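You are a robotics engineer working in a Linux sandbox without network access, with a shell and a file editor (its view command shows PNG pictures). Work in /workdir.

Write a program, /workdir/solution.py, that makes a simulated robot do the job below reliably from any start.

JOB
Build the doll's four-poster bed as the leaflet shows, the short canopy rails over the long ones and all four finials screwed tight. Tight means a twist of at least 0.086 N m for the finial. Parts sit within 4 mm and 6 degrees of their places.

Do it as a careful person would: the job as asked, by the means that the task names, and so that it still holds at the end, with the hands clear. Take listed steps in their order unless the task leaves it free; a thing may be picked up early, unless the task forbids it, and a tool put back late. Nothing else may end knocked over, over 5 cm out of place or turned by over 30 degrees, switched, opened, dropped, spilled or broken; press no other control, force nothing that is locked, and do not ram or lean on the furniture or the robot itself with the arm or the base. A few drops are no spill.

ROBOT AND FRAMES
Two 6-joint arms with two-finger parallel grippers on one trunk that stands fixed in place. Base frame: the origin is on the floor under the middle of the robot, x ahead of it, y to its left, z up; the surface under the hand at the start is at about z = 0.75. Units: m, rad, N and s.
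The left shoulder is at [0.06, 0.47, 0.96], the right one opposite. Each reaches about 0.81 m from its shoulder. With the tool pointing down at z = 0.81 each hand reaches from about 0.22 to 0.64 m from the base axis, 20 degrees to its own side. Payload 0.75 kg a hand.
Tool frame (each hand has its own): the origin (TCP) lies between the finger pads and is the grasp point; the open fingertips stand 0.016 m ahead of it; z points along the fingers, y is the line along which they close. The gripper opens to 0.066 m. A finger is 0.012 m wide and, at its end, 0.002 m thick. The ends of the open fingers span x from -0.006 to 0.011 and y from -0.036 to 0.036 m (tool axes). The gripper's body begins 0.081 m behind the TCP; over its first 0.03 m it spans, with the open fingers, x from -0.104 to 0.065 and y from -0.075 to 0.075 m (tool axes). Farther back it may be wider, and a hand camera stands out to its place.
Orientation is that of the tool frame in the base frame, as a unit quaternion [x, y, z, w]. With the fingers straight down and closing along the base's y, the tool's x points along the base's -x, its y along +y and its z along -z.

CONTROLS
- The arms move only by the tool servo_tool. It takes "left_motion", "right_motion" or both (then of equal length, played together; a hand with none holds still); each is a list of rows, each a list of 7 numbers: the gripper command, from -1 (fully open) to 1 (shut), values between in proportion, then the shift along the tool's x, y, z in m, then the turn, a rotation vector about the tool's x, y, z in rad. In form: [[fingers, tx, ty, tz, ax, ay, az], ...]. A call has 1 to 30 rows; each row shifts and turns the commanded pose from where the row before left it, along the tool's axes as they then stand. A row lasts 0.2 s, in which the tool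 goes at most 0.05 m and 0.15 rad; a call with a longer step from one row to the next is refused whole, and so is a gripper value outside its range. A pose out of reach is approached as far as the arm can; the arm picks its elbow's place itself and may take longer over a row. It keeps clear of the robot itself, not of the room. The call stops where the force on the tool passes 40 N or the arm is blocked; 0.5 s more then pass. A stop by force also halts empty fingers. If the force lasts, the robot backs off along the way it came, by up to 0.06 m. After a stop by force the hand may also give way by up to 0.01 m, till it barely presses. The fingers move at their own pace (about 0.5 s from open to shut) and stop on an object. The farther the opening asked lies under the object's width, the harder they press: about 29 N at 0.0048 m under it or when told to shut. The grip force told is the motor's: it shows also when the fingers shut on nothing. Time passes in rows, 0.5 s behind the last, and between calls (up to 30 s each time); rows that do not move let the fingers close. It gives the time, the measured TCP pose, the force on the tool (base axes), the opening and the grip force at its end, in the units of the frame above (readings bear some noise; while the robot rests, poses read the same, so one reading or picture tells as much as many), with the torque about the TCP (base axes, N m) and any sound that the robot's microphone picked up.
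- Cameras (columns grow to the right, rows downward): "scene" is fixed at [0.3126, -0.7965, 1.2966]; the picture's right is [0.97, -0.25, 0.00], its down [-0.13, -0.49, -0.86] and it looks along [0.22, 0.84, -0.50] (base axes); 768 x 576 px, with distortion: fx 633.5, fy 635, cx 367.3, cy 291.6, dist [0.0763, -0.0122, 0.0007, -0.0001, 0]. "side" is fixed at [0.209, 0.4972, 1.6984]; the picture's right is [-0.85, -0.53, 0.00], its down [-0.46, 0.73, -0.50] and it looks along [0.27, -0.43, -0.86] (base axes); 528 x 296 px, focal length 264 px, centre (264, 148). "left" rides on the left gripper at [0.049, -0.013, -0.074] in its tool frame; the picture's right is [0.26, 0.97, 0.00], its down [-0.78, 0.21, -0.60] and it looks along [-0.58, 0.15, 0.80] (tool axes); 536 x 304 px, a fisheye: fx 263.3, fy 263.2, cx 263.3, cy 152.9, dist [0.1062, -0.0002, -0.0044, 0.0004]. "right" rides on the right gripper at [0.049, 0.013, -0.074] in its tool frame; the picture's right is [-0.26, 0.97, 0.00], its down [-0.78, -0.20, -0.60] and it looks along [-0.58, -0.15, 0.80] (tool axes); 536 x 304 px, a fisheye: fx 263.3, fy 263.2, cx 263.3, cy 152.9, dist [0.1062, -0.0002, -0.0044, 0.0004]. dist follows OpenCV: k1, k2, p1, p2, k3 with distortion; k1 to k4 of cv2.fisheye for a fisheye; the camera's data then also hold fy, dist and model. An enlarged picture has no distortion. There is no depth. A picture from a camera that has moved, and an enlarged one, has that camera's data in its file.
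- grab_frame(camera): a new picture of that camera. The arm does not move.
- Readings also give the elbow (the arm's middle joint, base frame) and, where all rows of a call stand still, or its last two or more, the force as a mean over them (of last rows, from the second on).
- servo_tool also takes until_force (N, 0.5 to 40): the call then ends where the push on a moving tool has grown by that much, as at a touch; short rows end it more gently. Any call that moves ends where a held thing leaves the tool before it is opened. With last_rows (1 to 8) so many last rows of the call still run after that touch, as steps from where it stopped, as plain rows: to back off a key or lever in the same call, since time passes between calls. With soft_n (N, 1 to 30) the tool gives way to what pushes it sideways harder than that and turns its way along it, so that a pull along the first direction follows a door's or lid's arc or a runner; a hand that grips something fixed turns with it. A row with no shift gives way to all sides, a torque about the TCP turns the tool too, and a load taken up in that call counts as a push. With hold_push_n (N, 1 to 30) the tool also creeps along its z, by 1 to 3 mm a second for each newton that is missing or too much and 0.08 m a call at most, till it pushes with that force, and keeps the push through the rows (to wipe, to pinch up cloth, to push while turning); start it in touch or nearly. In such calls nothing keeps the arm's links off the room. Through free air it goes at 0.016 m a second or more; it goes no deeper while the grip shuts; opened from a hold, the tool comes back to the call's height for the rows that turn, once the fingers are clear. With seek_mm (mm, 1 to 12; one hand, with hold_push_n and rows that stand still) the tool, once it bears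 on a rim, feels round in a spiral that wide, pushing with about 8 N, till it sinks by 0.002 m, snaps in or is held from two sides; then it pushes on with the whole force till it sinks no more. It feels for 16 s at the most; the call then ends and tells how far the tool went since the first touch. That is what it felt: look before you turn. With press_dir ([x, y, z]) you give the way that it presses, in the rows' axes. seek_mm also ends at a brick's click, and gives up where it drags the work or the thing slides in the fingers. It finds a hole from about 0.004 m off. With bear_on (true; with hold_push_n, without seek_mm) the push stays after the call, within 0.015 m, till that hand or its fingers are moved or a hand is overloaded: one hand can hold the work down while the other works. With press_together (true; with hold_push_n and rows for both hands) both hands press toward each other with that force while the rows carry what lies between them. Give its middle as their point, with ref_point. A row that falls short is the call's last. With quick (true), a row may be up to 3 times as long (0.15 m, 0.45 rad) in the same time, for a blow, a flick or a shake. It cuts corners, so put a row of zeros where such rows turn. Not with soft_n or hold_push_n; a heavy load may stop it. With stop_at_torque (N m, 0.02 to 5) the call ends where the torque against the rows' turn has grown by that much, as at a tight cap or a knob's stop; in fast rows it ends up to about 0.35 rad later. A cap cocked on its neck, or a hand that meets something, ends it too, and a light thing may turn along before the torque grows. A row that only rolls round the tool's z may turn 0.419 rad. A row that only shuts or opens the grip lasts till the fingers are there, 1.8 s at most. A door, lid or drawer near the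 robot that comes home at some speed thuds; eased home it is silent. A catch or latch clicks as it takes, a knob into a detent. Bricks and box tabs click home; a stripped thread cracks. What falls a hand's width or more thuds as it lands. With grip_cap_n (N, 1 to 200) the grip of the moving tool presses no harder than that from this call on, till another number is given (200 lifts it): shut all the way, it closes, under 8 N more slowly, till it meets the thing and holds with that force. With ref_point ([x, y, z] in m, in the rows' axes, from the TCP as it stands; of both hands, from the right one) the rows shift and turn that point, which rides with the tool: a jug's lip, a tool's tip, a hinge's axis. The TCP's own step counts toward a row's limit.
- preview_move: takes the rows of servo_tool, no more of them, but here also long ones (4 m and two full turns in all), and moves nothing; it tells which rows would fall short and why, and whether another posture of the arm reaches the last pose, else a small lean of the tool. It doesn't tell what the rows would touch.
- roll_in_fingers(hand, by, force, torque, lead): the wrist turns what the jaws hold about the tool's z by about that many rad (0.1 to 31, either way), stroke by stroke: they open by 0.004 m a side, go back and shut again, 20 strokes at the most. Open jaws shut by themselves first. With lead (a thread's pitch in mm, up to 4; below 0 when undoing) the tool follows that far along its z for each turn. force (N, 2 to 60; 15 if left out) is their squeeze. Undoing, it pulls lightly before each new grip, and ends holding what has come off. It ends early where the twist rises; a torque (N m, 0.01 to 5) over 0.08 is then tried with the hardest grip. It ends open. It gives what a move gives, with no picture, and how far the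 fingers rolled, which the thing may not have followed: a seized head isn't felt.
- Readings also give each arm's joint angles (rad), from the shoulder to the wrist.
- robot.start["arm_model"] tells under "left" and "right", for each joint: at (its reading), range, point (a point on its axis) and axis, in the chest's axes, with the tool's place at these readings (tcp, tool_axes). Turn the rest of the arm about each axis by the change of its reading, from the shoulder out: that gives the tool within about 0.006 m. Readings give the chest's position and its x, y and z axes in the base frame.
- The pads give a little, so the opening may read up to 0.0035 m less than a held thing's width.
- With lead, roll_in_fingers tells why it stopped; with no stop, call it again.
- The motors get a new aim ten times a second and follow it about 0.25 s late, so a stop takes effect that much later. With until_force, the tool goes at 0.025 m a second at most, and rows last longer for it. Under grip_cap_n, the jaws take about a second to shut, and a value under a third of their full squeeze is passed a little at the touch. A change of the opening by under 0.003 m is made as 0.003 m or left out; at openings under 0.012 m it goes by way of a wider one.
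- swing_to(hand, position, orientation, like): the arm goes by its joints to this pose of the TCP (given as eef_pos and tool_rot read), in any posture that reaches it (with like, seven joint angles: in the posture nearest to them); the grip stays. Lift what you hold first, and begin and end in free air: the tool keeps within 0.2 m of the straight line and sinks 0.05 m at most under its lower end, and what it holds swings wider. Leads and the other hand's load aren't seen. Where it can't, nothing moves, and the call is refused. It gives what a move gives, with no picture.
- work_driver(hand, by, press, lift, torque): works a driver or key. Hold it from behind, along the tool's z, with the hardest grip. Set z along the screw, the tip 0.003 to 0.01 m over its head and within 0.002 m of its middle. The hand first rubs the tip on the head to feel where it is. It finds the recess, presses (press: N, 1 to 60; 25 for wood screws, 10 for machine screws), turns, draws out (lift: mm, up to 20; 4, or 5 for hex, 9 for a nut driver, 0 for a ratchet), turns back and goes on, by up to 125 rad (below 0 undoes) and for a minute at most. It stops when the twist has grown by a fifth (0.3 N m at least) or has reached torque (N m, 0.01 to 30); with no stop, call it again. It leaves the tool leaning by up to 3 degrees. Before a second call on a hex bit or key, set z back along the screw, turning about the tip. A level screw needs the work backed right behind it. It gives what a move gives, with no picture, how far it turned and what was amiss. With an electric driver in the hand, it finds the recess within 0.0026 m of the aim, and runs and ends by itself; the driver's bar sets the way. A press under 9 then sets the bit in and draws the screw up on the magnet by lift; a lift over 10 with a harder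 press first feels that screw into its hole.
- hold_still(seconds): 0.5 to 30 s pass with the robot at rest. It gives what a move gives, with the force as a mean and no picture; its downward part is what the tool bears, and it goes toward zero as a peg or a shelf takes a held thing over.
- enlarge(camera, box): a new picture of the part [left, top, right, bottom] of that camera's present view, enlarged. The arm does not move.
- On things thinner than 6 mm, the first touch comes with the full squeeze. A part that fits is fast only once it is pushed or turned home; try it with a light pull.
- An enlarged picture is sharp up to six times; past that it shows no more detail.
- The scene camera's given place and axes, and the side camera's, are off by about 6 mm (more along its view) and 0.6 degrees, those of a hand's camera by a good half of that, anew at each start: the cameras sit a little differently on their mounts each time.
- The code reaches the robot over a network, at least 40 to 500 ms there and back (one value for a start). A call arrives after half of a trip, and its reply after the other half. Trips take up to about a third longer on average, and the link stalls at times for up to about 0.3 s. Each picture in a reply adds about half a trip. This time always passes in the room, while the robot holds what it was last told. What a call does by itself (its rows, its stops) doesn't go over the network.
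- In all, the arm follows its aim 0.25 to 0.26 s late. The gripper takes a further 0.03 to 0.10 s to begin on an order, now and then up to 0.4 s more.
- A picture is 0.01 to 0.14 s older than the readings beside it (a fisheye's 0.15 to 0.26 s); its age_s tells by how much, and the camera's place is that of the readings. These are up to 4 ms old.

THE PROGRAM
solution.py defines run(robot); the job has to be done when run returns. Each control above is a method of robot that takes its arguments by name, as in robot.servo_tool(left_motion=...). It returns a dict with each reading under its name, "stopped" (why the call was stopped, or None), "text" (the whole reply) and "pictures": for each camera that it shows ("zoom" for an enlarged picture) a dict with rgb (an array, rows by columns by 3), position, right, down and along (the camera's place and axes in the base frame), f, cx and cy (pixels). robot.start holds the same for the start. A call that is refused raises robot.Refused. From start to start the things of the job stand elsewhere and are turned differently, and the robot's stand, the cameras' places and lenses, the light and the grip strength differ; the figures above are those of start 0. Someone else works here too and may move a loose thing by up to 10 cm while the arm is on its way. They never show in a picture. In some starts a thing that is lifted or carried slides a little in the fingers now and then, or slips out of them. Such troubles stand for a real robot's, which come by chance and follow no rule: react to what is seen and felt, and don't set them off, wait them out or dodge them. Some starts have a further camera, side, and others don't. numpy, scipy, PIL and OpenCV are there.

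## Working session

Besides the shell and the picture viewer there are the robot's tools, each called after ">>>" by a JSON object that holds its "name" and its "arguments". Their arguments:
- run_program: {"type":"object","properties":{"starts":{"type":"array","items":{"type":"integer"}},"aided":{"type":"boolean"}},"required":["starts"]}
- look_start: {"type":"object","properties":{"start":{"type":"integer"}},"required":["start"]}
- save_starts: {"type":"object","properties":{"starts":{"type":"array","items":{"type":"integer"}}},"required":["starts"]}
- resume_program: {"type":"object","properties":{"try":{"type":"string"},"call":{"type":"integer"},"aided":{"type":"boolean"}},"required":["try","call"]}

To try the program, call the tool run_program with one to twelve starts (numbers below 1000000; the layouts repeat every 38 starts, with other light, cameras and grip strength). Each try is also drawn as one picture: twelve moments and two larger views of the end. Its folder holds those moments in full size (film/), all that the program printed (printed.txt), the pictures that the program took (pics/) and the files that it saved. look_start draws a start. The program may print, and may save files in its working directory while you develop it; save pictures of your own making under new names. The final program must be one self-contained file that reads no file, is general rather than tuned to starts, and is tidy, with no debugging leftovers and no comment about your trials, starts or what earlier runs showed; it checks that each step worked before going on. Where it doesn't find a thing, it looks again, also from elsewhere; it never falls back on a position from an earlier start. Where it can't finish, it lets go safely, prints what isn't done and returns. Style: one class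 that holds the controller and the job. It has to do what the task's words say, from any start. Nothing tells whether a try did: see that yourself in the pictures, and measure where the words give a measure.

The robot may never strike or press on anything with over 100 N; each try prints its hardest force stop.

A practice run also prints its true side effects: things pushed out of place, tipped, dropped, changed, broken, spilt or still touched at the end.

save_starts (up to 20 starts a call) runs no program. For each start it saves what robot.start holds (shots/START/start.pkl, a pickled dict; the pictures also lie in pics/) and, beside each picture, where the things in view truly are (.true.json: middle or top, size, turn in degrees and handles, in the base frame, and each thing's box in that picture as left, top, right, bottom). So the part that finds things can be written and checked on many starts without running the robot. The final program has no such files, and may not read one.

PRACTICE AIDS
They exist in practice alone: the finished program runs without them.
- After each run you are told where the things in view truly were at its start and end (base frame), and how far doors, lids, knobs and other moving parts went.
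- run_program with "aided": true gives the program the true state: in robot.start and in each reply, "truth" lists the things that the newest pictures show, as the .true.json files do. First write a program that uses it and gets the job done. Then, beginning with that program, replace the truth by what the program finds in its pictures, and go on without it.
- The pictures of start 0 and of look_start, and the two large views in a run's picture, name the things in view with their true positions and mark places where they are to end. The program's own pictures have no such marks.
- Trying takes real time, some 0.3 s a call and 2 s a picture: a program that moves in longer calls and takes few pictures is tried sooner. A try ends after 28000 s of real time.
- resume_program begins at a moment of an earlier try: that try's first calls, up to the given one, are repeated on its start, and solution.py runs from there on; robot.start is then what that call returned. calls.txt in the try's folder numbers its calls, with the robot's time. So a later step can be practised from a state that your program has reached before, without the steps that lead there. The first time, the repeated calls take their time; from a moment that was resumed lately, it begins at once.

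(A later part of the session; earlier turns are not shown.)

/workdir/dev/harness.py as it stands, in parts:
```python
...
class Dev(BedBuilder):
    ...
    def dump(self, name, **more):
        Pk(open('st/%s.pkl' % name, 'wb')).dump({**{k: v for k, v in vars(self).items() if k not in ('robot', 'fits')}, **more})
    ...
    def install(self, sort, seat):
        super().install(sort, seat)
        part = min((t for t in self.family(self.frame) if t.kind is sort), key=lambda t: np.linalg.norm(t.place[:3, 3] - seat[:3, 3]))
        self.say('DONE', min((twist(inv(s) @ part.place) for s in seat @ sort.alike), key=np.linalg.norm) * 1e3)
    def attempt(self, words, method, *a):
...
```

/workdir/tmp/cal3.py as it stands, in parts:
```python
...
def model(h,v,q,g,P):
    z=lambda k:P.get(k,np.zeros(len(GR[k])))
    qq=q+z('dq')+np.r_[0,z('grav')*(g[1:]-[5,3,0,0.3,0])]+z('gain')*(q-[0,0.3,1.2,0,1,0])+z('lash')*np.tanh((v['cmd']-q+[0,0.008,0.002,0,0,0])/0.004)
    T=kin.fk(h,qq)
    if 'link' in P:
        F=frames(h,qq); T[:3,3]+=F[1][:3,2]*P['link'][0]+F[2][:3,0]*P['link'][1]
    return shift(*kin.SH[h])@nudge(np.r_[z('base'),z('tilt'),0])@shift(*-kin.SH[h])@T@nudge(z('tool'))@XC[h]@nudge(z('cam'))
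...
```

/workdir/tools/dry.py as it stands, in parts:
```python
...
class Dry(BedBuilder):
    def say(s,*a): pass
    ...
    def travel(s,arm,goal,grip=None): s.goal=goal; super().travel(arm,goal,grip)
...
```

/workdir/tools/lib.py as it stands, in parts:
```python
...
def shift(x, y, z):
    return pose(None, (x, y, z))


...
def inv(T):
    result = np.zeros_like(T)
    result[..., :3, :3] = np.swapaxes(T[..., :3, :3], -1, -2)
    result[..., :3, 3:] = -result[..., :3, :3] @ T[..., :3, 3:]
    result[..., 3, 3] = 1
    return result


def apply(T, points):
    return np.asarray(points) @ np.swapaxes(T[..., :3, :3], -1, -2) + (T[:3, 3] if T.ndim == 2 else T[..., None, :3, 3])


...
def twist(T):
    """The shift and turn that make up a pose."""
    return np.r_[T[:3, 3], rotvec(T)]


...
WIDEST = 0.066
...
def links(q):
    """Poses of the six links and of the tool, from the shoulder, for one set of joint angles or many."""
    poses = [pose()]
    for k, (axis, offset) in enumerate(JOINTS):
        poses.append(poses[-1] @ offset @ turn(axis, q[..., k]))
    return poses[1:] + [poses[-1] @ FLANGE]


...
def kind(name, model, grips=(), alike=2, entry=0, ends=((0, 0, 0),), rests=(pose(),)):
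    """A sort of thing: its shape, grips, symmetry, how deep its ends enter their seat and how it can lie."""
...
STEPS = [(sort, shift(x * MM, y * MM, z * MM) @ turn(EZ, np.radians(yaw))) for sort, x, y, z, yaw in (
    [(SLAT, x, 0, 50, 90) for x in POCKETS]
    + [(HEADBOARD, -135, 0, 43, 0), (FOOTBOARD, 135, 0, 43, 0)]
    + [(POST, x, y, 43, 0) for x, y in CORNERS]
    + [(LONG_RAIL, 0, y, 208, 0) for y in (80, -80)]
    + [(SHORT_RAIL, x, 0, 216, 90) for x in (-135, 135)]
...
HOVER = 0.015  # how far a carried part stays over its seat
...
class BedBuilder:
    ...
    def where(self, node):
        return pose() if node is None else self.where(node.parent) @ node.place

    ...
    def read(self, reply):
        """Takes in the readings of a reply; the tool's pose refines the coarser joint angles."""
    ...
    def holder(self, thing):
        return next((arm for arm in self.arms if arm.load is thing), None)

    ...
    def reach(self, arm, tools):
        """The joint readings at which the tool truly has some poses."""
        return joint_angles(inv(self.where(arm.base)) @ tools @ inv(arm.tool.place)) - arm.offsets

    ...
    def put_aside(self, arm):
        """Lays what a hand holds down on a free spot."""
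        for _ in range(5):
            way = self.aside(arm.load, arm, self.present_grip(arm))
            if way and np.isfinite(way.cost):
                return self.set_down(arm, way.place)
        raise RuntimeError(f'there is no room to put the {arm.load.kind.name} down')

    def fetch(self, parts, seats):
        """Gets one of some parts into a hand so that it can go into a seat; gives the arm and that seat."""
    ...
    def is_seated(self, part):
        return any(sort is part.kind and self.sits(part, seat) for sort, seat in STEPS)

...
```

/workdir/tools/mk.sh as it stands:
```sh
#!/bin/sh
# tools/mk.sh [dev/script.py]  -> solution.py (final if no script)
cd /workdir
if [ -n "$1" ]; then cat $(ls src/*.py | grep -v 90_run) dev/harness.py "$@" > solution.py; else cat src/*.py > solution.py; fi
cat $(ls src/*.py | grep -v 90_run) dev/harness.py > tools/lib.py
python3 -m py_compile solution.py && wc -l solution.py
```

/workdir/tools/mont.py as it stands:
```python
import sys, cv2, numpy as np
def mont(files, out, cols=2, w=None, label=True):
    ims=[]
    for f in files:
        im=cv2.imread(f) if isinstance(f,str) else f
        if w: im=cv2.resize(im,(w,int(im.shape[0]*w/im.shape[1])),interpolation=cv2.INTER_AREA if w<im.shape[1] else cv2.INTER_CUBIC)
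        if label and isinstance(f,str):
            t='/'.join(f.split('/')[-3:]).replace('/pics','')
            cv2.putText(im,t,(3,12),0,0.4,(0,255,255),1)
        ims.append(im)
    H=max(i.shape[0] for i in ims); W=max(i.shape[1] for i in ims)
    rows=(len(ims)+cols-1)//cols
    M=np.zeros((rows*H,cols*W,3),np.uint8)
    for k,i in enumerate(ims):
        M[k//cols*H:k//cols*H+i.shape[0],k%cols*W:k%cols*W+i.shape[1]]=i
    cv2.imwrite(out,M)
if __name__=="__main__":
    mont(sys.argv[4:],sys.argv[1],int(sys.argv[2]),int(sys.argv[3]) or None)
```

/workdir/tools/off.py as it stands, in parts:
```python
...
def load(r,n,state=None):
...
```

```bash
cd /workdir && cat > dev/drop.py <<'EOF'
class Drop(Dev):
    armed = None
    def command(self, arm, aims, grip=None, **o):
        if self.armed is not None and arm.load and self.lifted:
            n, self.armed = self.armed, None
            aims = list(aims[:n + 2]); path = [arm.aim] + aims
            tools = links(np.array(path))[-1]; rows = []
            for k, step in enumerate(inv(tools[:-1]) @ tools[1:]):
                g = 1.0 if k < len(aims) - 2 else 1 - 2 * (arm.opening + .006) / WIDEST
                m = 2 if np.linalg.norm(twist(step)[:3]) > .049 or np.linalg.norm(twist(step)[3:]) > .149 else 1
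                rows += [[float(g), *(twist(step) / m).tolist()]] * m
            self.read(self.robot.servo_tool(**{arm.name + '_motion': rows})); arm.aim = path[-1]
            self.say('INJECTED drop of', arm.load.kind.name, apply(self.where(arm.load), arm.load.kind.model.middle) * 1e3)
            raise RuntimeError('injected')
        return super().command(arm, aims, grip, **o)
    def pick(self, *a): self.lifted = False; super().pick(*a); self.lifted = True
    def carry(self, sort, seat):
        parts = [p for p in self.things if p.kind is sort and (self.holder(p) or not self.is_seated(p))]
        if self.victim in parts: parts = [self.victim]
        arm, seat = self.fetch(parts, seat @ sort.alike)
        if self.armed is not None: self.travel(arm, self.reach(arm, self.where(self.frame) @ shift(0, 0, sort.entry + HOVER) @ seat @ inv(arm.load.place)))
        if seat[2, 3] < 0.1: self.install(sort, seat)
        else: self.put_aside(arm)
        self.done = True
    def lose(self, t):
        if self.holder(t): self.victim = t
        super().lose(t)
    def tasks(self):
        if not self.surveyed: return super().tasks()
        lost = [t for t in super().tasks() if t[1] == self.search]
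        return lost or ([] if self.done else [('carry a ' + self.step[0].name, self.carry, self.step)])
    def tell(self):
        for t in self.robot.truth:
            if t['tilt'] > 3 and t['name'] != 'finial': self.say('truth', t['name'], np.array(t['centre']) * 1e3, t['yaw'], t['tilt'])
    def find(self, *a): r = super().find(*a); self.tell(); return r
def run(robot):
    d = Drop(robot); d.until = 70; d.victim = None
    r = np.random.default_rng(int(os.getcwd().split('start')[-1]))
    try:
        for k in [4, 5, 6] + list(r.permutation([0, 10, 12, 14])):
            d.step, d.done, d.armed = STEPS[k], False, int(r.integers(0, 10))
            n, shaken = 0, False
            while (tasks := d.tasks()) and n < 4:
                w, m, a = ('recover', d.recover, ()) if shaken else tasks[0]
                shaken = not d.attempt(w, m, *a); n += shaken
                if shaken and m == d.search: d.things.remove(a[0]); a[0].place = shift(9, 9, 9); break
                if shaken and d.armed is None and n > 1 and not any(x.load or x.grip == 0 for x in d.arms): break
            d.say('RESULT', STEPS[k][0].name, d.done, n)
    except Exception: traceback.print_exc(file=sys.stdout)
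    d.dump('end')
EOF
tools/mk.sh dev/drop.py && timeout 500 python3 tools/dry.py 3 | tail -3
```

```text
2043 solution.py
3 [514. -69.] calls 171 rows 1850 overs 4 downs 0 cpu 14 l12/t45 r45/t0 r19/t45 l23/t25
```

>>> {"name": "run_program", "arguments": {"starts": [0,1,4,6,7,10], "aided": true}}

```text
start 0: the program ran to its end; ended at 1097 s after 599 calls; force stops 0; side effects: none; picture: runs/024_start0/film.png
truly, at the start (base frame, m): doll bed frame middle [0.512, 0.051, 0.78], turned -94.0 degrees; bed slat middle [0.326, 0.361, 0.771], turned -94.0 degrees; bed slat middle [0.384, 0.357, 0.771], turned -94.0 degrees; bed slat middle [0.442, 0.353, 0.771], turned -94.0 degrees; bed slat middle [0.5, 0.349, 0.771], turned -94.0 degrees; doll bed headboard middle [0.45, -0.21, 0.811], turned -90.0 degrees; doll bed footboard middle [0.45, -0.3, 0.793], turned -90.0 degrees; bedpost middle [0.585, -0.171, 0.853], turned -90.0 degrees; bedpost middle [0.585, -0.227, 0.853], turned -90.0 degrees; bedpost middle [0.585, -0.283, 0.853], turned -90.0 degrees; bedpost middle [0.585, -0.339, 0.853], turned -90.0 degrees; long canopy rail middle [0.305, 0.044, 0.77], turned -94.0 degrees; short canopy rail middle [0.556, 0.345, 0.77], turned -94.0 degrees; long canopy rail middle [0.356, 0.04, 0.77], turned -94.0 degrees; short canopy rail middle [0.61, 0.341, 0.77], turned -94.0 degrees; finial middle [0.335, -0.171, 0.771], turned -90.0 degrees
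truly, at the end (base frame, m): doll bed frame middle [0.513, 0.053, 0.78], turned -94.0 degrees; bed slat middle [0.326, 0.361, 0.771], turned -94.0 degrees; bed slat middle [0.384, 0.357, 0.771], turned -94.0 degrees; bed slat middle [0.442, 0.353, 0.771], turned -94.0 degrees; bed slat middle [0.518, 0.139, 0.805], turned -4.0 degrees; doll bed headboard middle [0.521, 0.187, 0.845], turned 86.0 degrees; doll bed footboard middle [0.504, -0.082, 0.827], turned -94.0 degrees; bedpost middle [0.585, -0.171, 0.853], turned -90.0 degrees; bedpost middle [0.585, -0.227, 0.853], turned -90.0 degrees; bedpost middle [0.601, 0.182, 0.887], turned -3.0 degrees; bedpost middle [0.413, -0.412, 0.764], turned 90.0 degrees; long canopy rail middle [0.293, 0.022, 0.775], turned -92.0 degrees; short canopy rail middle [0.563, 0.447, 0.765], turned 96.0 degrees; long canopy rail middle [0.356, 0.04, 0.77], turned -94.0 degrees; short canopy rail middle [0.61, 0.341, 0.77], turned -94.0 degrees; finial middle [0.332, 0.174, 0.768], turned -24.0 degrees
Setback while trying to carry a headboard: injected
Setback while trying to carry a footboard: injected
Setback while trying to carry a post: injected
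Setback while trying to carry a short rail: injected
Setback while trying to carry a slat: injected
Setback while trying to carry a long rail: injected
Setback while trying to carry a finial: injected

start 1: the program ran to its end; ended at 1028 s after 556 calls; force stops 0; side effects: none; picture: runs/024_start1/film.png
truly, at the start (base frame, m): doll bed frame middle [0.523, -0.042, 0.78], turned -94.0 degrees; bed slat middle [0.328, 0.24, 0.771], turned -88.0 degrees; bed slat middle [0.386, 0.242, 0.771], turned -88.0 degrees; bed slat middle [0.444, 0.245, 0.771], turned -88.0 degrees; bed slat middle [0.502, 0.247, 0.771], turned -88.0 degrees; doll bed headboard middle [0.45, -0.31, 0.811], turned -90.0 degrees; doll bed footboard middle [0.45, -0.4, 0.793], turned -90.0 degrees; bedpost middle [0.585, -0.271, 0.853], turned -90.0 degrees; bedpost middle [0.585, -0.327, 0.853], turned -90.0 degrees; bedpost middle [0.585, -0.383, 0.853], turned -90.0 degrees; bedpost middle [0.585, -0.439, 0.853], turned -90.0 degrees; long canopy rail middle [0.306, -0.05, 0.77], turned -90.0 degrees; short canopy rail middle [0.557, 0.249, 0.77], turned -88.0 degrees; long canopy rail middle [0.358, -0.05, 0.77], turned -90.0 degrees; short canopy rail middle [0.611, 0.252, 0.77], turned -88.0 degrees; finial middle [0.407, -0.194, 0.76], turned -104.0 degrees
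truly, at the end (base frame, m): doll bed frame middle [0.524, -0.042, 0.78], turned -94.0 degrees; bed slat middle [0.328, 0.24, 0.771], turned -88.0 degrees; bed slat middle [0.386, 0.242, 0.771], turned -88.0 degrees; bed slat middle [0.444, 0.245, 0.771], turned -88.0 degrees; bed slat middle [0.53, 0.045, 0.805], turned 176.0 degrees; doll bed headboard middle [0.533, 0.093, 0.845], turned 86.0 degrees; doll bed footboard middle [0.442, -0.433, 0.776], turned 172.0 degrees; bedpost middle [0.585, -0.271, 0.853], turned -90.0 degrees; bedpost middle [0.585, -0.327, 0.853], turned -90.0 degrees; bedpost middle [0.585, -0.383, 0.853], turned -90.0 degrees; bedpost middle [0.613, 0.088, 0.887], turned 175.0 degrees; long canopy rail middle [0.306, -0.049, 0.77], turned -91.0 degrees; short canopy rail middle [0.558, 0.249, 0.77], turned -89.0 degrees; long canopy rail middle [0.355, -0.109, 0.77], turned -98.0 degrees; short canopy rail middle [0.464, 0.344, 0.765], turned 108.0 degrees; finial middle [0.414, -0.178, 0.76], turned -104.0 degrees
Setback while trying to carry a headboard: injected
Setback while trying to carry a footboard: injected
Setback while trying to carry a footboard: no grip brings the footboard to its place
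Setback while trying to carry a post: injected
Setback while trying to carry a slat: injected
Setback while trying to carry a long rail: injected
Setback while trying to carry a short rail: injected
Setback while trying to carry a finial: injected

start 4: the program ran to its end; ended at 1560 s after 660 calls; force stops 0; side effects: dollbed long0 on the floor; picture: runs/024_start4/film.png
truly, at the start (base frame, m): doll bed frame middle [0.528, 0.053, 0.78], turned 92.0 degrees; bed slat middle [0.318, 0.356, 0.771], turned -94.0 degrees; bed slat middle [0.376, 0.352, 0.771], turned -94.0 degrees; bed slat middle [0.434, 0.347, 0.771], turned -94.0 degrees; bed slat middle [0.492, 0.343, 0.771], turned -94.0 degrees; doll bed headboard middle [0.45, -0.21, 0.811], turned -90.0 degrees; doll bed footboard middle [0.45, -0.3, 0.793], turned -90.0 degrees; bedpost middle [0.585, -0.171, 0.853], turned -90.0 degrees; bedpost middle [0.585, -0.227, 0.853], turned -90.0 degrees; bedpost middle [0.585, -0.283, 0.853], turned -90.0 degrees; bedpost middle [0.585, -0.339, 0.853], turned -90.0 degrees; long canopy rail middle [0.31, 0.044, 0.77], turned -94.0 degrees; short canopy rail middle [0.548, 0.338, 0.77], turned -94.0 degrees; long canopy rail middle [0.362, 0.04, 0.77], turned -94.0 degrees; short canopy rail middle [0.602, 0.334, 0.77], turned -94.0 degrees; finial middle [0.335, -0.171, 0.771], turned -90.0 degrees
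truly, at the end (base frame, m): doll bed frame middle [0.527, 0.053, 0.78], turned 92.0 degrees; bed slat middle [0.318, 0.356, 0.771], turned -94.0 degrees; bed slat middle [0.376, 0.352, 0.771], turned -94.0 degrees; bed slat middle [0.434, 0.347, 0.771], turned -94.0 degrees; bed slat middle [0.524, 0.14, 0.805], turned -178.0 degrees; doll bed headboard middle [0.385, -0.154, 0.777], turned -111.0 degrees; doll bed footboard middle [0.486, -0.116, 0.787], turned -79.0 degrees; bedpost middle [0.284, -0.141, 0.762], turned 9.0 degrees; bedpost middle [0.585, -0.227, 0.853], turned -90.0 degrees; bedpost middle [0.585, -0.283, 0.853], turned -90.0 degrees; bedpost middle [0.585, -0.339, 0.853], turned -90.0 degrees; long canopy rail middle [-0.309, 0.126, 0.004], turned 67.0 degrees; short canopy rail middle [0.303, 0.171, 0.762], turned -32.0 degrees; long canopy rail middle [0.364, 0.045, 0.766], turned -110.0 degrees; short canopy rail middle [0.602, 0.334, 0.77], turned -94.0 degrees; finial middle [0.335, -0.171, 0.771], turned -90.0 degrees
Setback while trying to carry a headboard: injected
Setback while trying to find a finial: a finial is not to be seen
Setback while trying to carry a footboard: injected
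Setback while trying to find a footboard: a footboard is not to be seen
Setback while trying to carry a post: injected
Setback while trying to find a post: a post is not to be seen
Setback while trying to carry a finial: injected
Setback while trying to carry a finial: no grip brings the finial to its place
Setback while trying to carry a slat: injected
Setback while trying to carry a long rail: injected
Setback while trying to find a long rail: a long rail is not to be seen
Setback while trying to carry a short rail: injected

start 6: the program ran to its end; ended at 1034 s after 533 calls; force stops 0; side effects: none; picture: runs/024_start6/film.png
truly, at the start (base frame, m): doll bed frame middle [0.512, -0.042, 0.78], turned -93.0 degrees; bed slat middle [0.329, 0.27, 0.771], turned -94.0 degrees; bed slat middle [0.387, 0.266, 0.771], turned -94.0 degrees; bed slat middle [0.445, 0.262, 0.771], turned -94.0 degrees; bed slat middle [0.503, 0.257, 0.771], turned -94.0 degrees; doll bed headboard middle [0.455, -0.297, 0.811], turned -89.0 degrees; doll bed footboard middle [0.456, -0.387, 0.793], turned -89.0 degrees; bedpost middle [0.59, -0.257, 0.853], turned -89.0 degrees; bedpost middle [0.59, -0.313, 0.853], turned -89.0 degrees; bedpost middle [0.591, -0.369, 0.853], turned -89.0 degrees; bedpost middle [0.592, -0.425, 0.853], turned -89.0 degrees; long canopy rail middle [0.317, -0.05, 0.77], turned -90.0 degrees; short canopy rail middle [0.558, 0.253, 0.77], turned -94.0 degrees; long canopy rail middle [0.369, -0.05, 0.77], turned -90.0 degrees; short canopy rail middle [0.612, 0.249, 0.77], turned -94.0 degrees; finial middle [0.289, -0.248, 0.76], turned 154.0 degrees
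truly, at the end (base frame, m): doll bed frame middle [0.513, -0.041, 0.78], turned -94.0 degrees; bed slat middle [0.519, 0.046, 0.805], turned 176.0 degrees; bed slat middle [0.388, 0.266, 0.771], turned -94.0 degrees; bed slat middle [0.445, 0.262, 0.771], turned -95.0 degrees; bed slat middle [0.502, 0.257, 0.771], turned -95.0 degrees; doll bed headboard middle [0.5, -0.258, 0.776], turned -89.0 degrees; doll bed footboard middle [0.521, -0.196, 0.765], turned 92.0 degrees; bedpost middle [0.602, 0.089, 0.887], turned -94.0 degrees; bedpost middle [0.59, -0.313, 0.853], turned -89.0 degrees; bedpost middle [0.59, -0.369, 0.853], turned -89.0 degrees; bedpost middle [0.591, -0.425, 0.853], turned -89.0 degrees; long canopy rail middle [0.317, -0.05, 0.77], turned -90.0 degrees; short canopy rail middle [0.576, 0.346, 0.765], turned 70.0 degrees; long canopy rail middle [0.335, -0.037, 0.77], turned -90.0 degrees; short canopy rail middle [0.616, 0.249, 0.77], turned -98.0 degrees; finial middle [0.289, -0.248, 0.76], turned 154.0 degrees
Setback while trying to carry a headboard: injected
Setback while trying to carry a headboard: no grip brings the headboard to its place
Setback while trying to carry a footboard: injected
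Setback while trying to carry a footboard: no grip brings the footboard to its place
Setback while trying to carry a post: injected
Setback while trying to carry a slat: injected
Setback while trying to carry a finial: injected
Setback while trying to carry a long rail: injected
Setback while trying to carry a short rail: injected

start 7: the program ran to its end; ended at 942 s after 497 calls; force stops 0; side effects: none; picture: runs/024_start7/film.png
truly, at the start (base frame, m): doll bed frame middle [0.502, 0.06, 0.78], turned -92.0 degrees; bed slat middle [0.325, 0.378, 0.771], turned -96.0 degrees; bed slat middle [0.383, 0.372, 0.771], turned -96.0 degrees; bed slat middle [0.441, 0.366, 0.771], turned -96.0 degrees; bed slat middle [0.498, 0.36, 0.771], turned -96.0 degrees; doll bed headboard middle [0.45, -0.21, 0.811], turned -90.0 degrees; doll bed footboard middle [0.45, -0.3, 0.793], turned -90.0 degrees; bedpost middle [0.585, -0.171, 0.853], turned -90.0 degrees; bedpost middle [0.585, -0.227, 0.853], turned -90.0 degrees; bedpost middle [0.585, -0.283, 0.853], turned -90.0 degrees; bedpost middle [0.585, -0.339, 0.853], turned -90.0 degrees; long canopy rail middle [0.309, 0.056, 0.77], turned -87.0 degrees; short canopy rail middle [0.554, 0.354, 0.77], turned -96.0 degrees; long canopy rail middle [0.361, 0.059, 0.77], turned -87.0 degrees; short canopy rail middle [0.608, 0.349, 0.77], turned -96.0 degrees; finial middle [0.346, -0.153, 0.768], turned -16.0 degrees
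truly, at the end (base frame, m): doll bed frame middle [0.502, 0.06, 0.78], turned -92.0 degrees; bed slat middle [0.325, 0.378, 0.771], turned -96.0 degrees; bed slat middle [0.383, 0.372, 0.771], turned -96.0 degrees; bed slat middle [0.505, 0.147, 0.805], turned -2.0 degrees; bed slat middle [0.498, 0.36, 0.771], turned -96.0 degrees; doll bed headboard middle [0.437, -0.236, 0.776], turned 171.0 degrees; doll bed footboard middle [0.503, -0.138, 0.765], turned 90.0 degrees; bedpost middle [0.585, -0.171, 0.853], turned -90.0 degrees; bedpost middle [0.585, -0.227, 0.853], turned -90.0 degrees; bedpost middle [0.585, -0.283, 0.853], turned -90.0 degrees; bedpost middle [0.59, -0.397, 0.76], turned -52.0 degrees; long canopy rail middle [0.309, 0.056, 0.77], turned -87.0 degrees; short canopy rail middle [0.444, 0.32, 0.77], turned -88.0 degrees; long canopy rail middle [0.535, 0.422, 0.769], turned -85.0 degrees; short canopy rail middle [0.608, 0.349, 0.77], turned -96.0 degrees; finial middle [0.179, -0.035, 0.056], turned 63.0 degrees
Setback while trying to carry a headboard: injected
Setback while trying to carry a headboard: no grip brings the headboard to its place
Setback while trying to carry a footboard: injected
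Setback while trying to carry a footboard: no grip brings the footboard to its place
Setback while trying to carry a post: injected
Setback while trying to carry a post: no grip brings the post to its place
Setback while trying to carry a slat: injected
Setback while trying to carry a short rail: injected
Setback while trying to carry a long rail: injected
Setback while trying to carry a finial: injected
Setback while trying to find a finial: a finial is not to be seen

start 10: the program ran to its end; ended at 1128 s after 570 calls; force stops 0; side effects: dollbed long0 is still touched; picture: runs/024_start10/film.png
truly, at the start (base frame, m): doll bed frame middle [0.534, -0.035, 0.78], turned -82.0 degrees; bed slat middle [0.323, 0.26, 0.771], turned -91.0 degrees; bed slat middle [0.381, 0.259, 0.771], turned -91.0 degrees; bed slat middle [0.439, 0.259, 0.771], turned -91.0 degrees; bed slat middle [0.497, 0.258, 0.771], turned -91.0 degrees; doll bed headboard middle [0.45, -0.31, 0.811], turned -90.0 degrees; doll bed footboard middle [0.45, -0.4, 0.793], turned -90.0 degrees; bedpost middle [0.585, -0.271, 0.853], turned -90.0 degrees; bedpost middle [0.585, -0.327, 0.853], turned -90.0 degrees; bedpost middle [0.585, -0.383, 0.853], turned -90.0 degrees; bedpost middle [0.585, -0.439, 0.853], turned -90.0 degrees; long canopy rail middle [0.315, -0.045, 0.77], turned -93.0 degrees; short canopy rail middle [0.553, 0.258, 0.77], turned -91.0 degrees; long canopy rail middle [0.367, -0.048, 0.77], turned -93.0 degrees; short canopy rail middle [0.607, 0.257, 0.77], turned -91.0 degrees; finial middle [0.319, -0.223, 0.76], turned 114.0 degrees
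truly, at the end (base frame, m): doll bed frame middle [0.535, -0.034, 0.78], turned -82.0 degrees; bed slat middle [0.323, 0.26, 0.771], turned -91.0 degrees; bed slat middle [0.381, 0.259, 0.771], turned -91.0 degrees; bed slat middle [0.439, 0.259, 0.771], turned -91.0 degrees; bed slat middle [0.497, 0.258, 0.771], turned -91.0 degrees; doll bed headboard middle [0.517, 0.099, 0.845], turned 98.0 degrees; doll bed footboard middle [0.553, -0.168, 0.827], turned -82.0 degrees; bedpost middle [0.585, -0.271, 0.853], turned -90.0 degrees; bedpost middle [0.585, -0.327, 0.853], turned -90.0 degrees; bedpost middle [0.585, -0.383, 0.853], turned -90.0 degrees; bedpost middle [0.415, -0.146, 0.76], turned -164.0 degrees; long canopy rail middle [0.378, 0.413, 1.16], turned -170.0 degrees; short canopy rail middle [0.552, 0.258, 0.77], turned -89.0 degrees; long canopy rail middle [0.362, -0.047, 0.77], turned -96.0 degrees; short canopy rail middle [0.626, 0.358, 0.762], turned -45.0 degrees; finial middle [0.319, -0.223, 0.76], turned 114.0 degrees
Setback while trying to carry a headboard: injected
Setback while trying to carry a footboard: injected
Setback while trying to carry a post: injected
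Setback while trying to carry a post: no grip brings the post to its place
Setback while trying to carry a short rail: injected
Setback while trying to carry a finial: injected
Setback while trying to carry a long rail: injected
Setback while trying to carry a long rail: there is no room to put the long rail down
Setback while trying to find a short rail: a short rail is not to be seen
Traceback (most recent call last):
  File "solution.py", line 2038, in run
    shaken = not d.attempt(w, m, *a); n += shaken
                 ~~~~~~~~~^^^^^^^^^^
  File "solution.py", line 1989, in attempt
    return super().attempt(words, call)
           ~~~~~~~~~~~~~~~^^^^^^^^^^^^^
  File "solution.py", line 1869, in attempt
    method(*arguments)
    ~~~~~~^^^^^^^^^^^^
  File "solution.py", line 1985, in call
    try: method(*a)
         ~~~~~~^^^^
  File "solution.py", line 2013, in carry
    arm, seat = self.fetch(parts, seat @ sort.alike)
                ~~~~~~~~~~^^^^^^^^^^^^^^^^^^^^^^^^^^
  File "solution.py", line 1596, in fetch
    elif plan.taker:
         ^^^^^^^^^^
AttributeError: 'types.SimpleNamespace' object has no attribute 'taker'
```

```bash
cd /workdir; for s in 4 7 10; do echo "== $s"; grep -E "INJECTED|LOSE|FOUND|notfound|MISHAP|RESULT|pick |over |DONE" runs/024_start$s/log.txt | grep -v "'injected'" | cut -c1-100 | awk '/notfound/{c++; next} {if (c) print "  notfound x" c; c=0; print}'; done
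```

```text
== 4
#77 FOUND finial 26 [ 284.7 -220.9  759.7] up [-94.5  24.9 -21.1]
#81 FOUND finial 27 [ 282.1 -298.1  759.4] up [-94.7  24.4 -21. ]
#85 FOUND finial 28 [ 345.8 -320.1  768.4] up [-99.  -13.4  -3.4]
#89 FOUND finial 29 [ 328.2 -169.7  770.5] up [-0.  -6.7 99.8]
#89 pick right 20 (0,-22,84 t45 w8)
#98 over left (0,22,84 t30 w8) [420.   85.1 997.3]
#99 INJECTED drop of headboard [ 485.2 -183.9  886.3]
#99 === STEP re task03 recover cpu 22 10:49:38
#100 LOSE headboard 20 [ 498.7 -153.2  845.2]
#128 LOSE finial 29 [ 328.1 -171.   757.6]
#136 FOUND headboard 20 [ 372.5 -159.8  779.3] up [-93.9  33.4  -8.1]
  notfound x1
#186 MISHAP RuntimeError('a finial is not to be seen') search
#186 RESULT headboard False 2
#186 pick right 21 (0,0,50 t15 w8)
#196 INJECTED drop of footboard [ 496.4 -110.2  954.5]
#196 === STEP re task07 recover cpu 47 10:53:25
#197 LOSE footboard 21 [ 497.8 -109.9  919.9]
  notfound x5
#260 MISHAP RuntimeError('a footboard is not to be seen') search
#260 RESULT footboard False 2
#260 pick right 22 (0,0,128 t20 w15)
#267 over left (0,0,72 t65 w19) [ 513.8   65.5 1045.8]
#268 INJECTED drop of post [ 431.6   39.3 1099.1]
#268 === STEP re task10 recover cpu 101 10:57:30
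#269 LOSE post 22 [ 511.    33.5 1048.9]
#288 LOSE long rail 12 [350.4  46.4 766.2]
#304 FOUND long rail 12 [357.4  47.  766.2] up [  7.  -19.   97.9]
  notfound x5
#348 MISHAP RuntimeError('a post is not to be seen') search
#348 RESULT post False 2
#348 pick right 26 (-10,3,9 t90 w21)
#356 INJECTED drop of finial [ 290.2 -224.   795.1]
#356 === STEP re task14 recover cpu 168 11:02:46
#357 LOSE finial 26 [ 278.3 -230.7  796.8]
#391 FOUND finial 26 [ 272.7 -216.2  760. ] up [-99.5   9.8  -3.5]
#391 pick right 26 (-10,0,12 t78 w21)
#404 pick right 26 (-8,0,15 t55 w21)
#418 pick right 26 (0,0,20 t0 w21)
#431 pick right 26 (0,0,20 t0 w21)
#446 MISHAP RuntimeError('no grip brings the finial to its place') carry/fetch
#446 RESULT finial False 2
#446 pick left 17 (0,0,12 t0 w26)
#457 INJECTED drop of slat [505.2 280.4 839.6]
#457 === STEP re task18 recover cpu 178 11:06:34
#458 LOSE slat 17 [505.  280.3 834.7]
#489 FOUND slat 17 [512.2 308.  771.4] up [12.7 -0.8 99.2]
#489 pick left 17 (50,-2,15 t14 w26)
#544 DONE [ 0.3 -0.1  0.3 -7.   1.4 -1.4]
#544 RESULT slat True 1
#544 pick left 13 (114,0,14 t40 w18)
#552 INJECTED drop of long rail [ 278.8  158.4 1011.1]
#552 === STEP re task22 recover cpu 191 11:10:03
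#553 LOSE long rail 13 [ 279.8  157.8 1008.1]
  notfound x5
#609 MISHAP RuntimeError('a long rail is not to be seen') search
#609 RESULT long rail False 2
#609 pick left 18 (25,0,11 t0 w18)
#618 INJECTED drop of short rail [547.5 294.6 867.4]
#618 === STEP re task25 recover cpu 220 11:12:19
#619 LOSE short rail 18 [547.4 294.2 865.9]
#646 FOUND short rail 18 [547.1 318.8 771.9] up [-0.6  4.5 99.9]
#646 pick left 18 (-25,0,11 t0 w18)
#660 RESULT short rail True 1
== 7
#76 FOUND finial 26 [ 272.4 -350.1  760. ] up [-89.5 -39.4 -21.1]
#80 FOUND finial 27 [ 331.7 -349.7  768.6] up [-97.5 -22.   -0.2]
#84 FOUND finial 28 [ 351.6 -227.   769. ] up [-99.4  10.5  -3.7]
#88 FOUND finial 29 [ 334.2 -158.1  768.9] up [-77.8 -62.7  -2. ]
#88 pick right 20 (0,-22,84 t60 w8)
#96 over left (0,22,84 t15 w8) [ 400.5   84.2 1010.4]
#97 INJECTED drop of headboard [ 469.8 -210.5  879.9]
#97 === STEP re task03 recover cpu 21 10:49:09
#98 LOSE headboard 20 [ 483.7 -180.2  839.7]
#126 FOUND headboard 20 [ 425.  -242.4  776.5] up [-100.    -0.1    0.2]
#126 MISHAP RuntimeError('no grip brings the headboard to its place') carry/fetch
#126 RESULT headboard False 2
#126 pick right 21 (0,0,50 t15 w8)
#134 INJECTED drop of footboard [ 474.8 -132.6  880.3]
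#134 === STEP re task07 recover cpu 30 10:50:20
#135 LOSE footboard 21 [ 475.6 -131.8  846.4]
#164 FOUND footboard 21 [ 491.9 -144.1  765.2] up [-94.5  -6.8 -32. ]
#164 MISHAP RuntimeError('no grip brings the footboard to its place') carry/fetch
#164 RESULT footboard False 2
#164 pick right 25 (0,0,128 t0 w15)
#171 over left (0,0,72 t65 w19) [ 549.5 -100.3 1108.4]
#173 INJECTED drop of post [ 469.2 -399.9 1076.6]
#173 === STEP re task11 recover cpu 40 10:51:33
#174 LOSE post 25 [ 483.7 -423.5  986.3]
#202 FOUND post 25 [ 579.1 -402.8  759.8] up [-100.    -2.2   -1.3]
#202 MISHAP RuntimeError('no grip brings the post to its place') carry/fetch
#202 RESULT post False 2
#202 pick left 16 (0,0,12 t0 w26)
#210 INJECTED drop of slat [476.9 290.1 830.2]
#210 === STEP re task15 recover cpu 49 10:52:43
#211 LOSE slat 16 [476.8 289.8 825.5]
#242 FOUND slat 16 [474.3 305.8 780.4] up [ -0.8   2.2 100. ]
#242 pick left 16 (49,0,12 t10 w26)
#277 DONE [ 0.1 -0.6  0.1  7.  -0.3  1.6]
#277 RESULT slat True 1
#277 pick left 18 (-25,0,11 t0 w18)
#286 INJECTED drop of short rail [551.  293.9 864.8]
#286 === STEP re task19 recover cpu 61 10:55:09
#287 LOSE short rail 18 [551.7 292.2 863.1]
#318 FOUND short rail 18 [556.4 333.3 770.1] up [  0.   2. 100.]
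#318 pick left 18 (-25,0,11 t0 w18)
#333 RESULT short rail True 1
#333 pick left 13 (-114,0,14 t40 w18)
#342 INJECTED drop of long rail [377.7  33.2 840.9]
#342 === STEP re task23 recover cpu 72 10:57:06
#343 LOSE long rail 13 [377.4  32.6 837.2]
#356 LOSE rail tray 9 [324.   51.6 750. ]
#384 LOSE rail tray 9 [325.4  52.5 750. ]
#392 LOSE rail tray 9 [377.5  54.8 750. ]
#402 FOUND long rail 13 [351.7  53.8 770. ] up [-0.4  4.5 99.9]
#402 pick left 13 (115,0,13 t50 w18)
#416 RESULT long rail True 1
#416 pick left 29 (-10,0,13 t90 w26)
#425 INJECTED drop of finial [289.5 -87.6 835.5]
#425 === STEP re task28 recover cpu 85 11:00:16
#426 LOSE finial 29 [277.5 -91.  836.1]
#497 MISHAP RuntimeError('a finial is not to be seen') search
#497 RESULT finial False 2
== 10
#76 FOUND finial 26 [ 346.7 -219.6  759.7] up [-93.6  27.2 -22.4]
#80 FOUND finial 27 [ 387.7 -300.2  768.4] up [-98.8 -15.1  -1.3]
#84 FOUND finial 28 [ 460.6 -186.3  759.6] up [-99.9   1.6   4.7]
#88 FOUND finial 29 [ 363.  -379.8  770.4] up [ -1.4  -0.2 100. ]
#88 pick right 20 (0,-22,84 t15 w8)
#95 over left (0,22,84 t60 w8) [323.1 -91.2 934. ]
#96 INJECTED drop of headboard [ 499.  -336.3  984.8]
#96 === STEP re task03 recover cpu 21 10:49:07
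#97 LOSE headboard 20 [ 497.4 -334.7  934.1]
#125 FOUND headboard 20 [ 492.1 -315.1  824.8] up [ -0.5  -0.1 100. ]
#125 pick right 20 (0,-22,84 t15 w8)
#134 over left (0,22,84 t60 w8) [ 399.8  -14.9 1032.2]
#181 DONE [-0.2 -0.2 -0.   3.4 -2.8  8. ]
#181 RESULT headboard True 1
#181 pick right 21 (0,0,50 t0 w8)
#189 INJECTED drop of footboard [ 525.3 -197.5  954.9]
#189 === STEP re task07 recover cpu 38 10:51:58
#191 LOSE footboard 21 [ 525.7 -197.3  920.9]
#204 LOSE rail tray 9 [368.3 -42.  749.9]
#230 FOUND footboard 21 [ 494.7 -205.9  782.8] up [29.8 -0.9 95.5]
#230 pick right 21 (0,-22,47 t30 w8)
#256 DONE [ 0.2 -0.3 -0.4  3.7 -9.5  1.6]
#256 RESULT footboard True 1
#256 pick right 25 (0,0,72 t50 w19)
#264 over left (0,0,158 t50 w18) [ 454.5   -7.9 1092.7]
#265 INJECTED drop of post [ 477.5 -242.3 1113.2]
#265 === STEP re task12 recover cpu 64 10:55:06
#266 LOSE post 25 [ 495.4 -262.7 1022.8]
#299 FOUND post 25 [ 443.  -144.   759.2] up [-99.8   5.6  -1.8]
#299 MISHAP RuntimeError('no grip brings the post to its place') carry/fetch
#299 RESULT post False 2
#299 pick left 19 (-30,0,17 t20 w18)
#307 INJECTED drop of short rail [637.5 208.7 908.6]
#307 === STEP re task16 recover cpu 76 10:56:51
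#308 LOSE short rail 19 [636.9 209.5 904.3]
#339 FOUND short rail 19 [656.7 240.2 763.2] up [-9.6  0.7 99.5]
#339 pick left 19 (-52,0,17 t10 w18)
#352 RESULT short rail True 1
#352 pick right 27 (-10,-3,9 t90 w21)
#360 INJECTED drop of finial [ 413.4 -251.   818.4]
#360 === STEP re task20 recover cpu 89 10:58:52
#361 LOSE finial 27 [ 403.5 -253.5  819.3]
#374 LOSE rail tray 9 [365.7 -43.8 749.9]
#396 LOSE rail tray 9 [365.7 -43.1 750. ]
#404 LOSE rail tray 9 [365.6 -43.7 750. ]
#412 LOSE rail tray 9 [365.7 -43.8 750. ]
#424 FOUND finial 27 [ 382.4 -299.3  768.3] up [-98.4  17.7  -0.2]
#424 pick right 27 (-10,3,9 t90 w21)
#437 RESULT finial True 1
#437 pick left 12 (-115,0,13 t50 w18)
#445 INJECTED drop of long rail [503.8 -71.4 987.4]
#445 === STEP re task25 recover cpu 101 11:01:55
#446 LOSE long rail 12 [505.  -71.8 983. ]
#484 FOUND long rail 12 [419.4 -90.6 761.4] up [-1.7 57.9 81.5]
#484 pick right 12 (-32,2,13 t20 w18)
#492 over left (-76,0,8 t60 w18) [ 380.    15.3 1008.1]
#504 MISHAP RuntimeError('there is no room to put the long rail down') carry/put_aside
#504 === STEP re task28 recover cpu 114 11:04:10
#518 LOSE short rail 19 [652.5 360.8 757.6]
  notfound x5
#570 MISHAP RuntimeError('a short rail is not to be seen') search
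#570 RESULT long rail False 3
#570 MISHAP AttributeError("'types.SimpleNamespace' object has no attribute 'taker'") carry/fetch
```

```bash
cd /workdir && cat tools/ov.sh; ls runs/024_start4/ov | awk -F. '$1>=222 && $1<=330' | tr -d '.jpg' | tr '\n' ' '; echo; grep "refit" runs/024_start4/log.txt | awk '{n=substr($1,2)+0; if (n>220 && n<348) {p=$(NF-2); if (p>best[n]) {best[n]=p; line[n]=$0}}} END{for (n in line) print line[n]}' | sort | cut -c1-140 | awk '$(NF-2)>"p0.30"'; grep "refit" runs/024_start10/log.txt | awk '{n=substr($1,2)+0; if (n>520 && n<570) {p=$(NF-2); if (p>best[n]) {best[n]=p; line[n]=$0}}} END{for (n in line) print line[n]}' | sort | cut -c1-140 | head -8
```

```text
#!/bin/sh
# tools/ov.sh run.start cols width n n n
r=$(printf '/workdir/runs/%03d_start%s' ${1%.*} ${1#*.}); c=$2; w=$3; shift 3
cd $r/ov; python3 /workdir/tools/mont.py /workdir/tmp/a.png $c $w $(for n in "$@"; do printf '%04d.jpg ' $n; done)
0222 0224 0226 0228 0230 0232 0234 0236 0238 0240 0242 0244 0246 0248 0250 0252 0254 0256 0258 0260 0262 0267 0276 0278 0280 0282 0284 0286 0288 0290 0292 0294 0296 0298 0300 0302 0304 0306 0308 0311 0313 0315 0318 0320 0322 0324 0326 0328 0330 
#302    refit 1 long rail [369.2  80.3 762. ] -> [358.9  52.1 773. ] [ -16.8   25.4 -107.5] p0.63 q0.59 c-2.8
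#304    refit 2 long rail [352.9  36.  763.4] -> [357.4  46.8 766.2] [ -11.4    7.4 -109.8] p0.70 q0.65 c0.5
#330    refit 1 post [ 562.9 -228.8  785.9] -> [ 559.5 -247.5  779.6] [-63.3  88.8  70.2] p0.34 q0.23 c-5.9
#334    refit 3 post [ 558.9 -239.8  767.9] -> [ 580.7 -227.4  764.1] [ 75.1  70.  -67.2] p0.33 q0.27 c3.0
#340    refit 6 post [ 570.4 -262.6  761.9] -> [ 569.7 -241.8  762.1] [ 74.5  70.9 -66.6] p0.33 q0.30 c2.7
#530    refit 1 short rail [631.7 394.1 754. ] -> [653.7 372.8 757.3] [  2.7   2.4 -41.6] p0.61 q0.67 c1.9
#532    refit 2 short rail [684.3 339.4 754. ] -> [653.9 365.5 759. ] [ 20.6 -12.2 -46.6] p0.14 q0.12 c2.7
#534    refit 3 short rail [682.7 337.8 754. ] -> [650.  362.2 761.3] [  3.5  -1.4 -44.8] p0.55 q0.42 c-6.5
#536    refit 1 short rail [630.9 365.8 767.3] -> [650.  361.7 762.2] [ 58.6 144.   54.1] p0.52 q0.55 c-3.0
#538    refit 2 short rail [628.2 396.9 754. ] -> [652.4 363.4 760.4] [ -1.1   1.2 -43.4] p0.71 q0.70 c-5.2
#540    refit 3 short rail [652.4 363.4 760.4] -> [651.8 362.5 761.3] [ -0.1   1.  -43.4] p0.76 q0.66 c-5.8
#542    refit 1 short rail [471.    1.  810.2] -> [474.9  -0.1 828. ] [  0.7   3.1 -81.2] p0.20 q0.28 c-12.8
#544    refit 2 short rail [465.8 -15.6 759. ] -> [466.1 -17.5 800.5] [84.2 97.3 60.7] p0.24 q0.42 c2.8
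```

```bash
cd /workdir && python3 tools/mont.py tmp/a.png 3 520 runs/024_start4/ov/0222.jpg runs/024_start4/ov/0224.jpg runs/024_start4/ov/0330.jpg runs/024_start10/ov/0530.jpg runs/024_start10/ov/0532.jpg runs/024_start10/ov/0540.jpg
```

```text
(no output)
```

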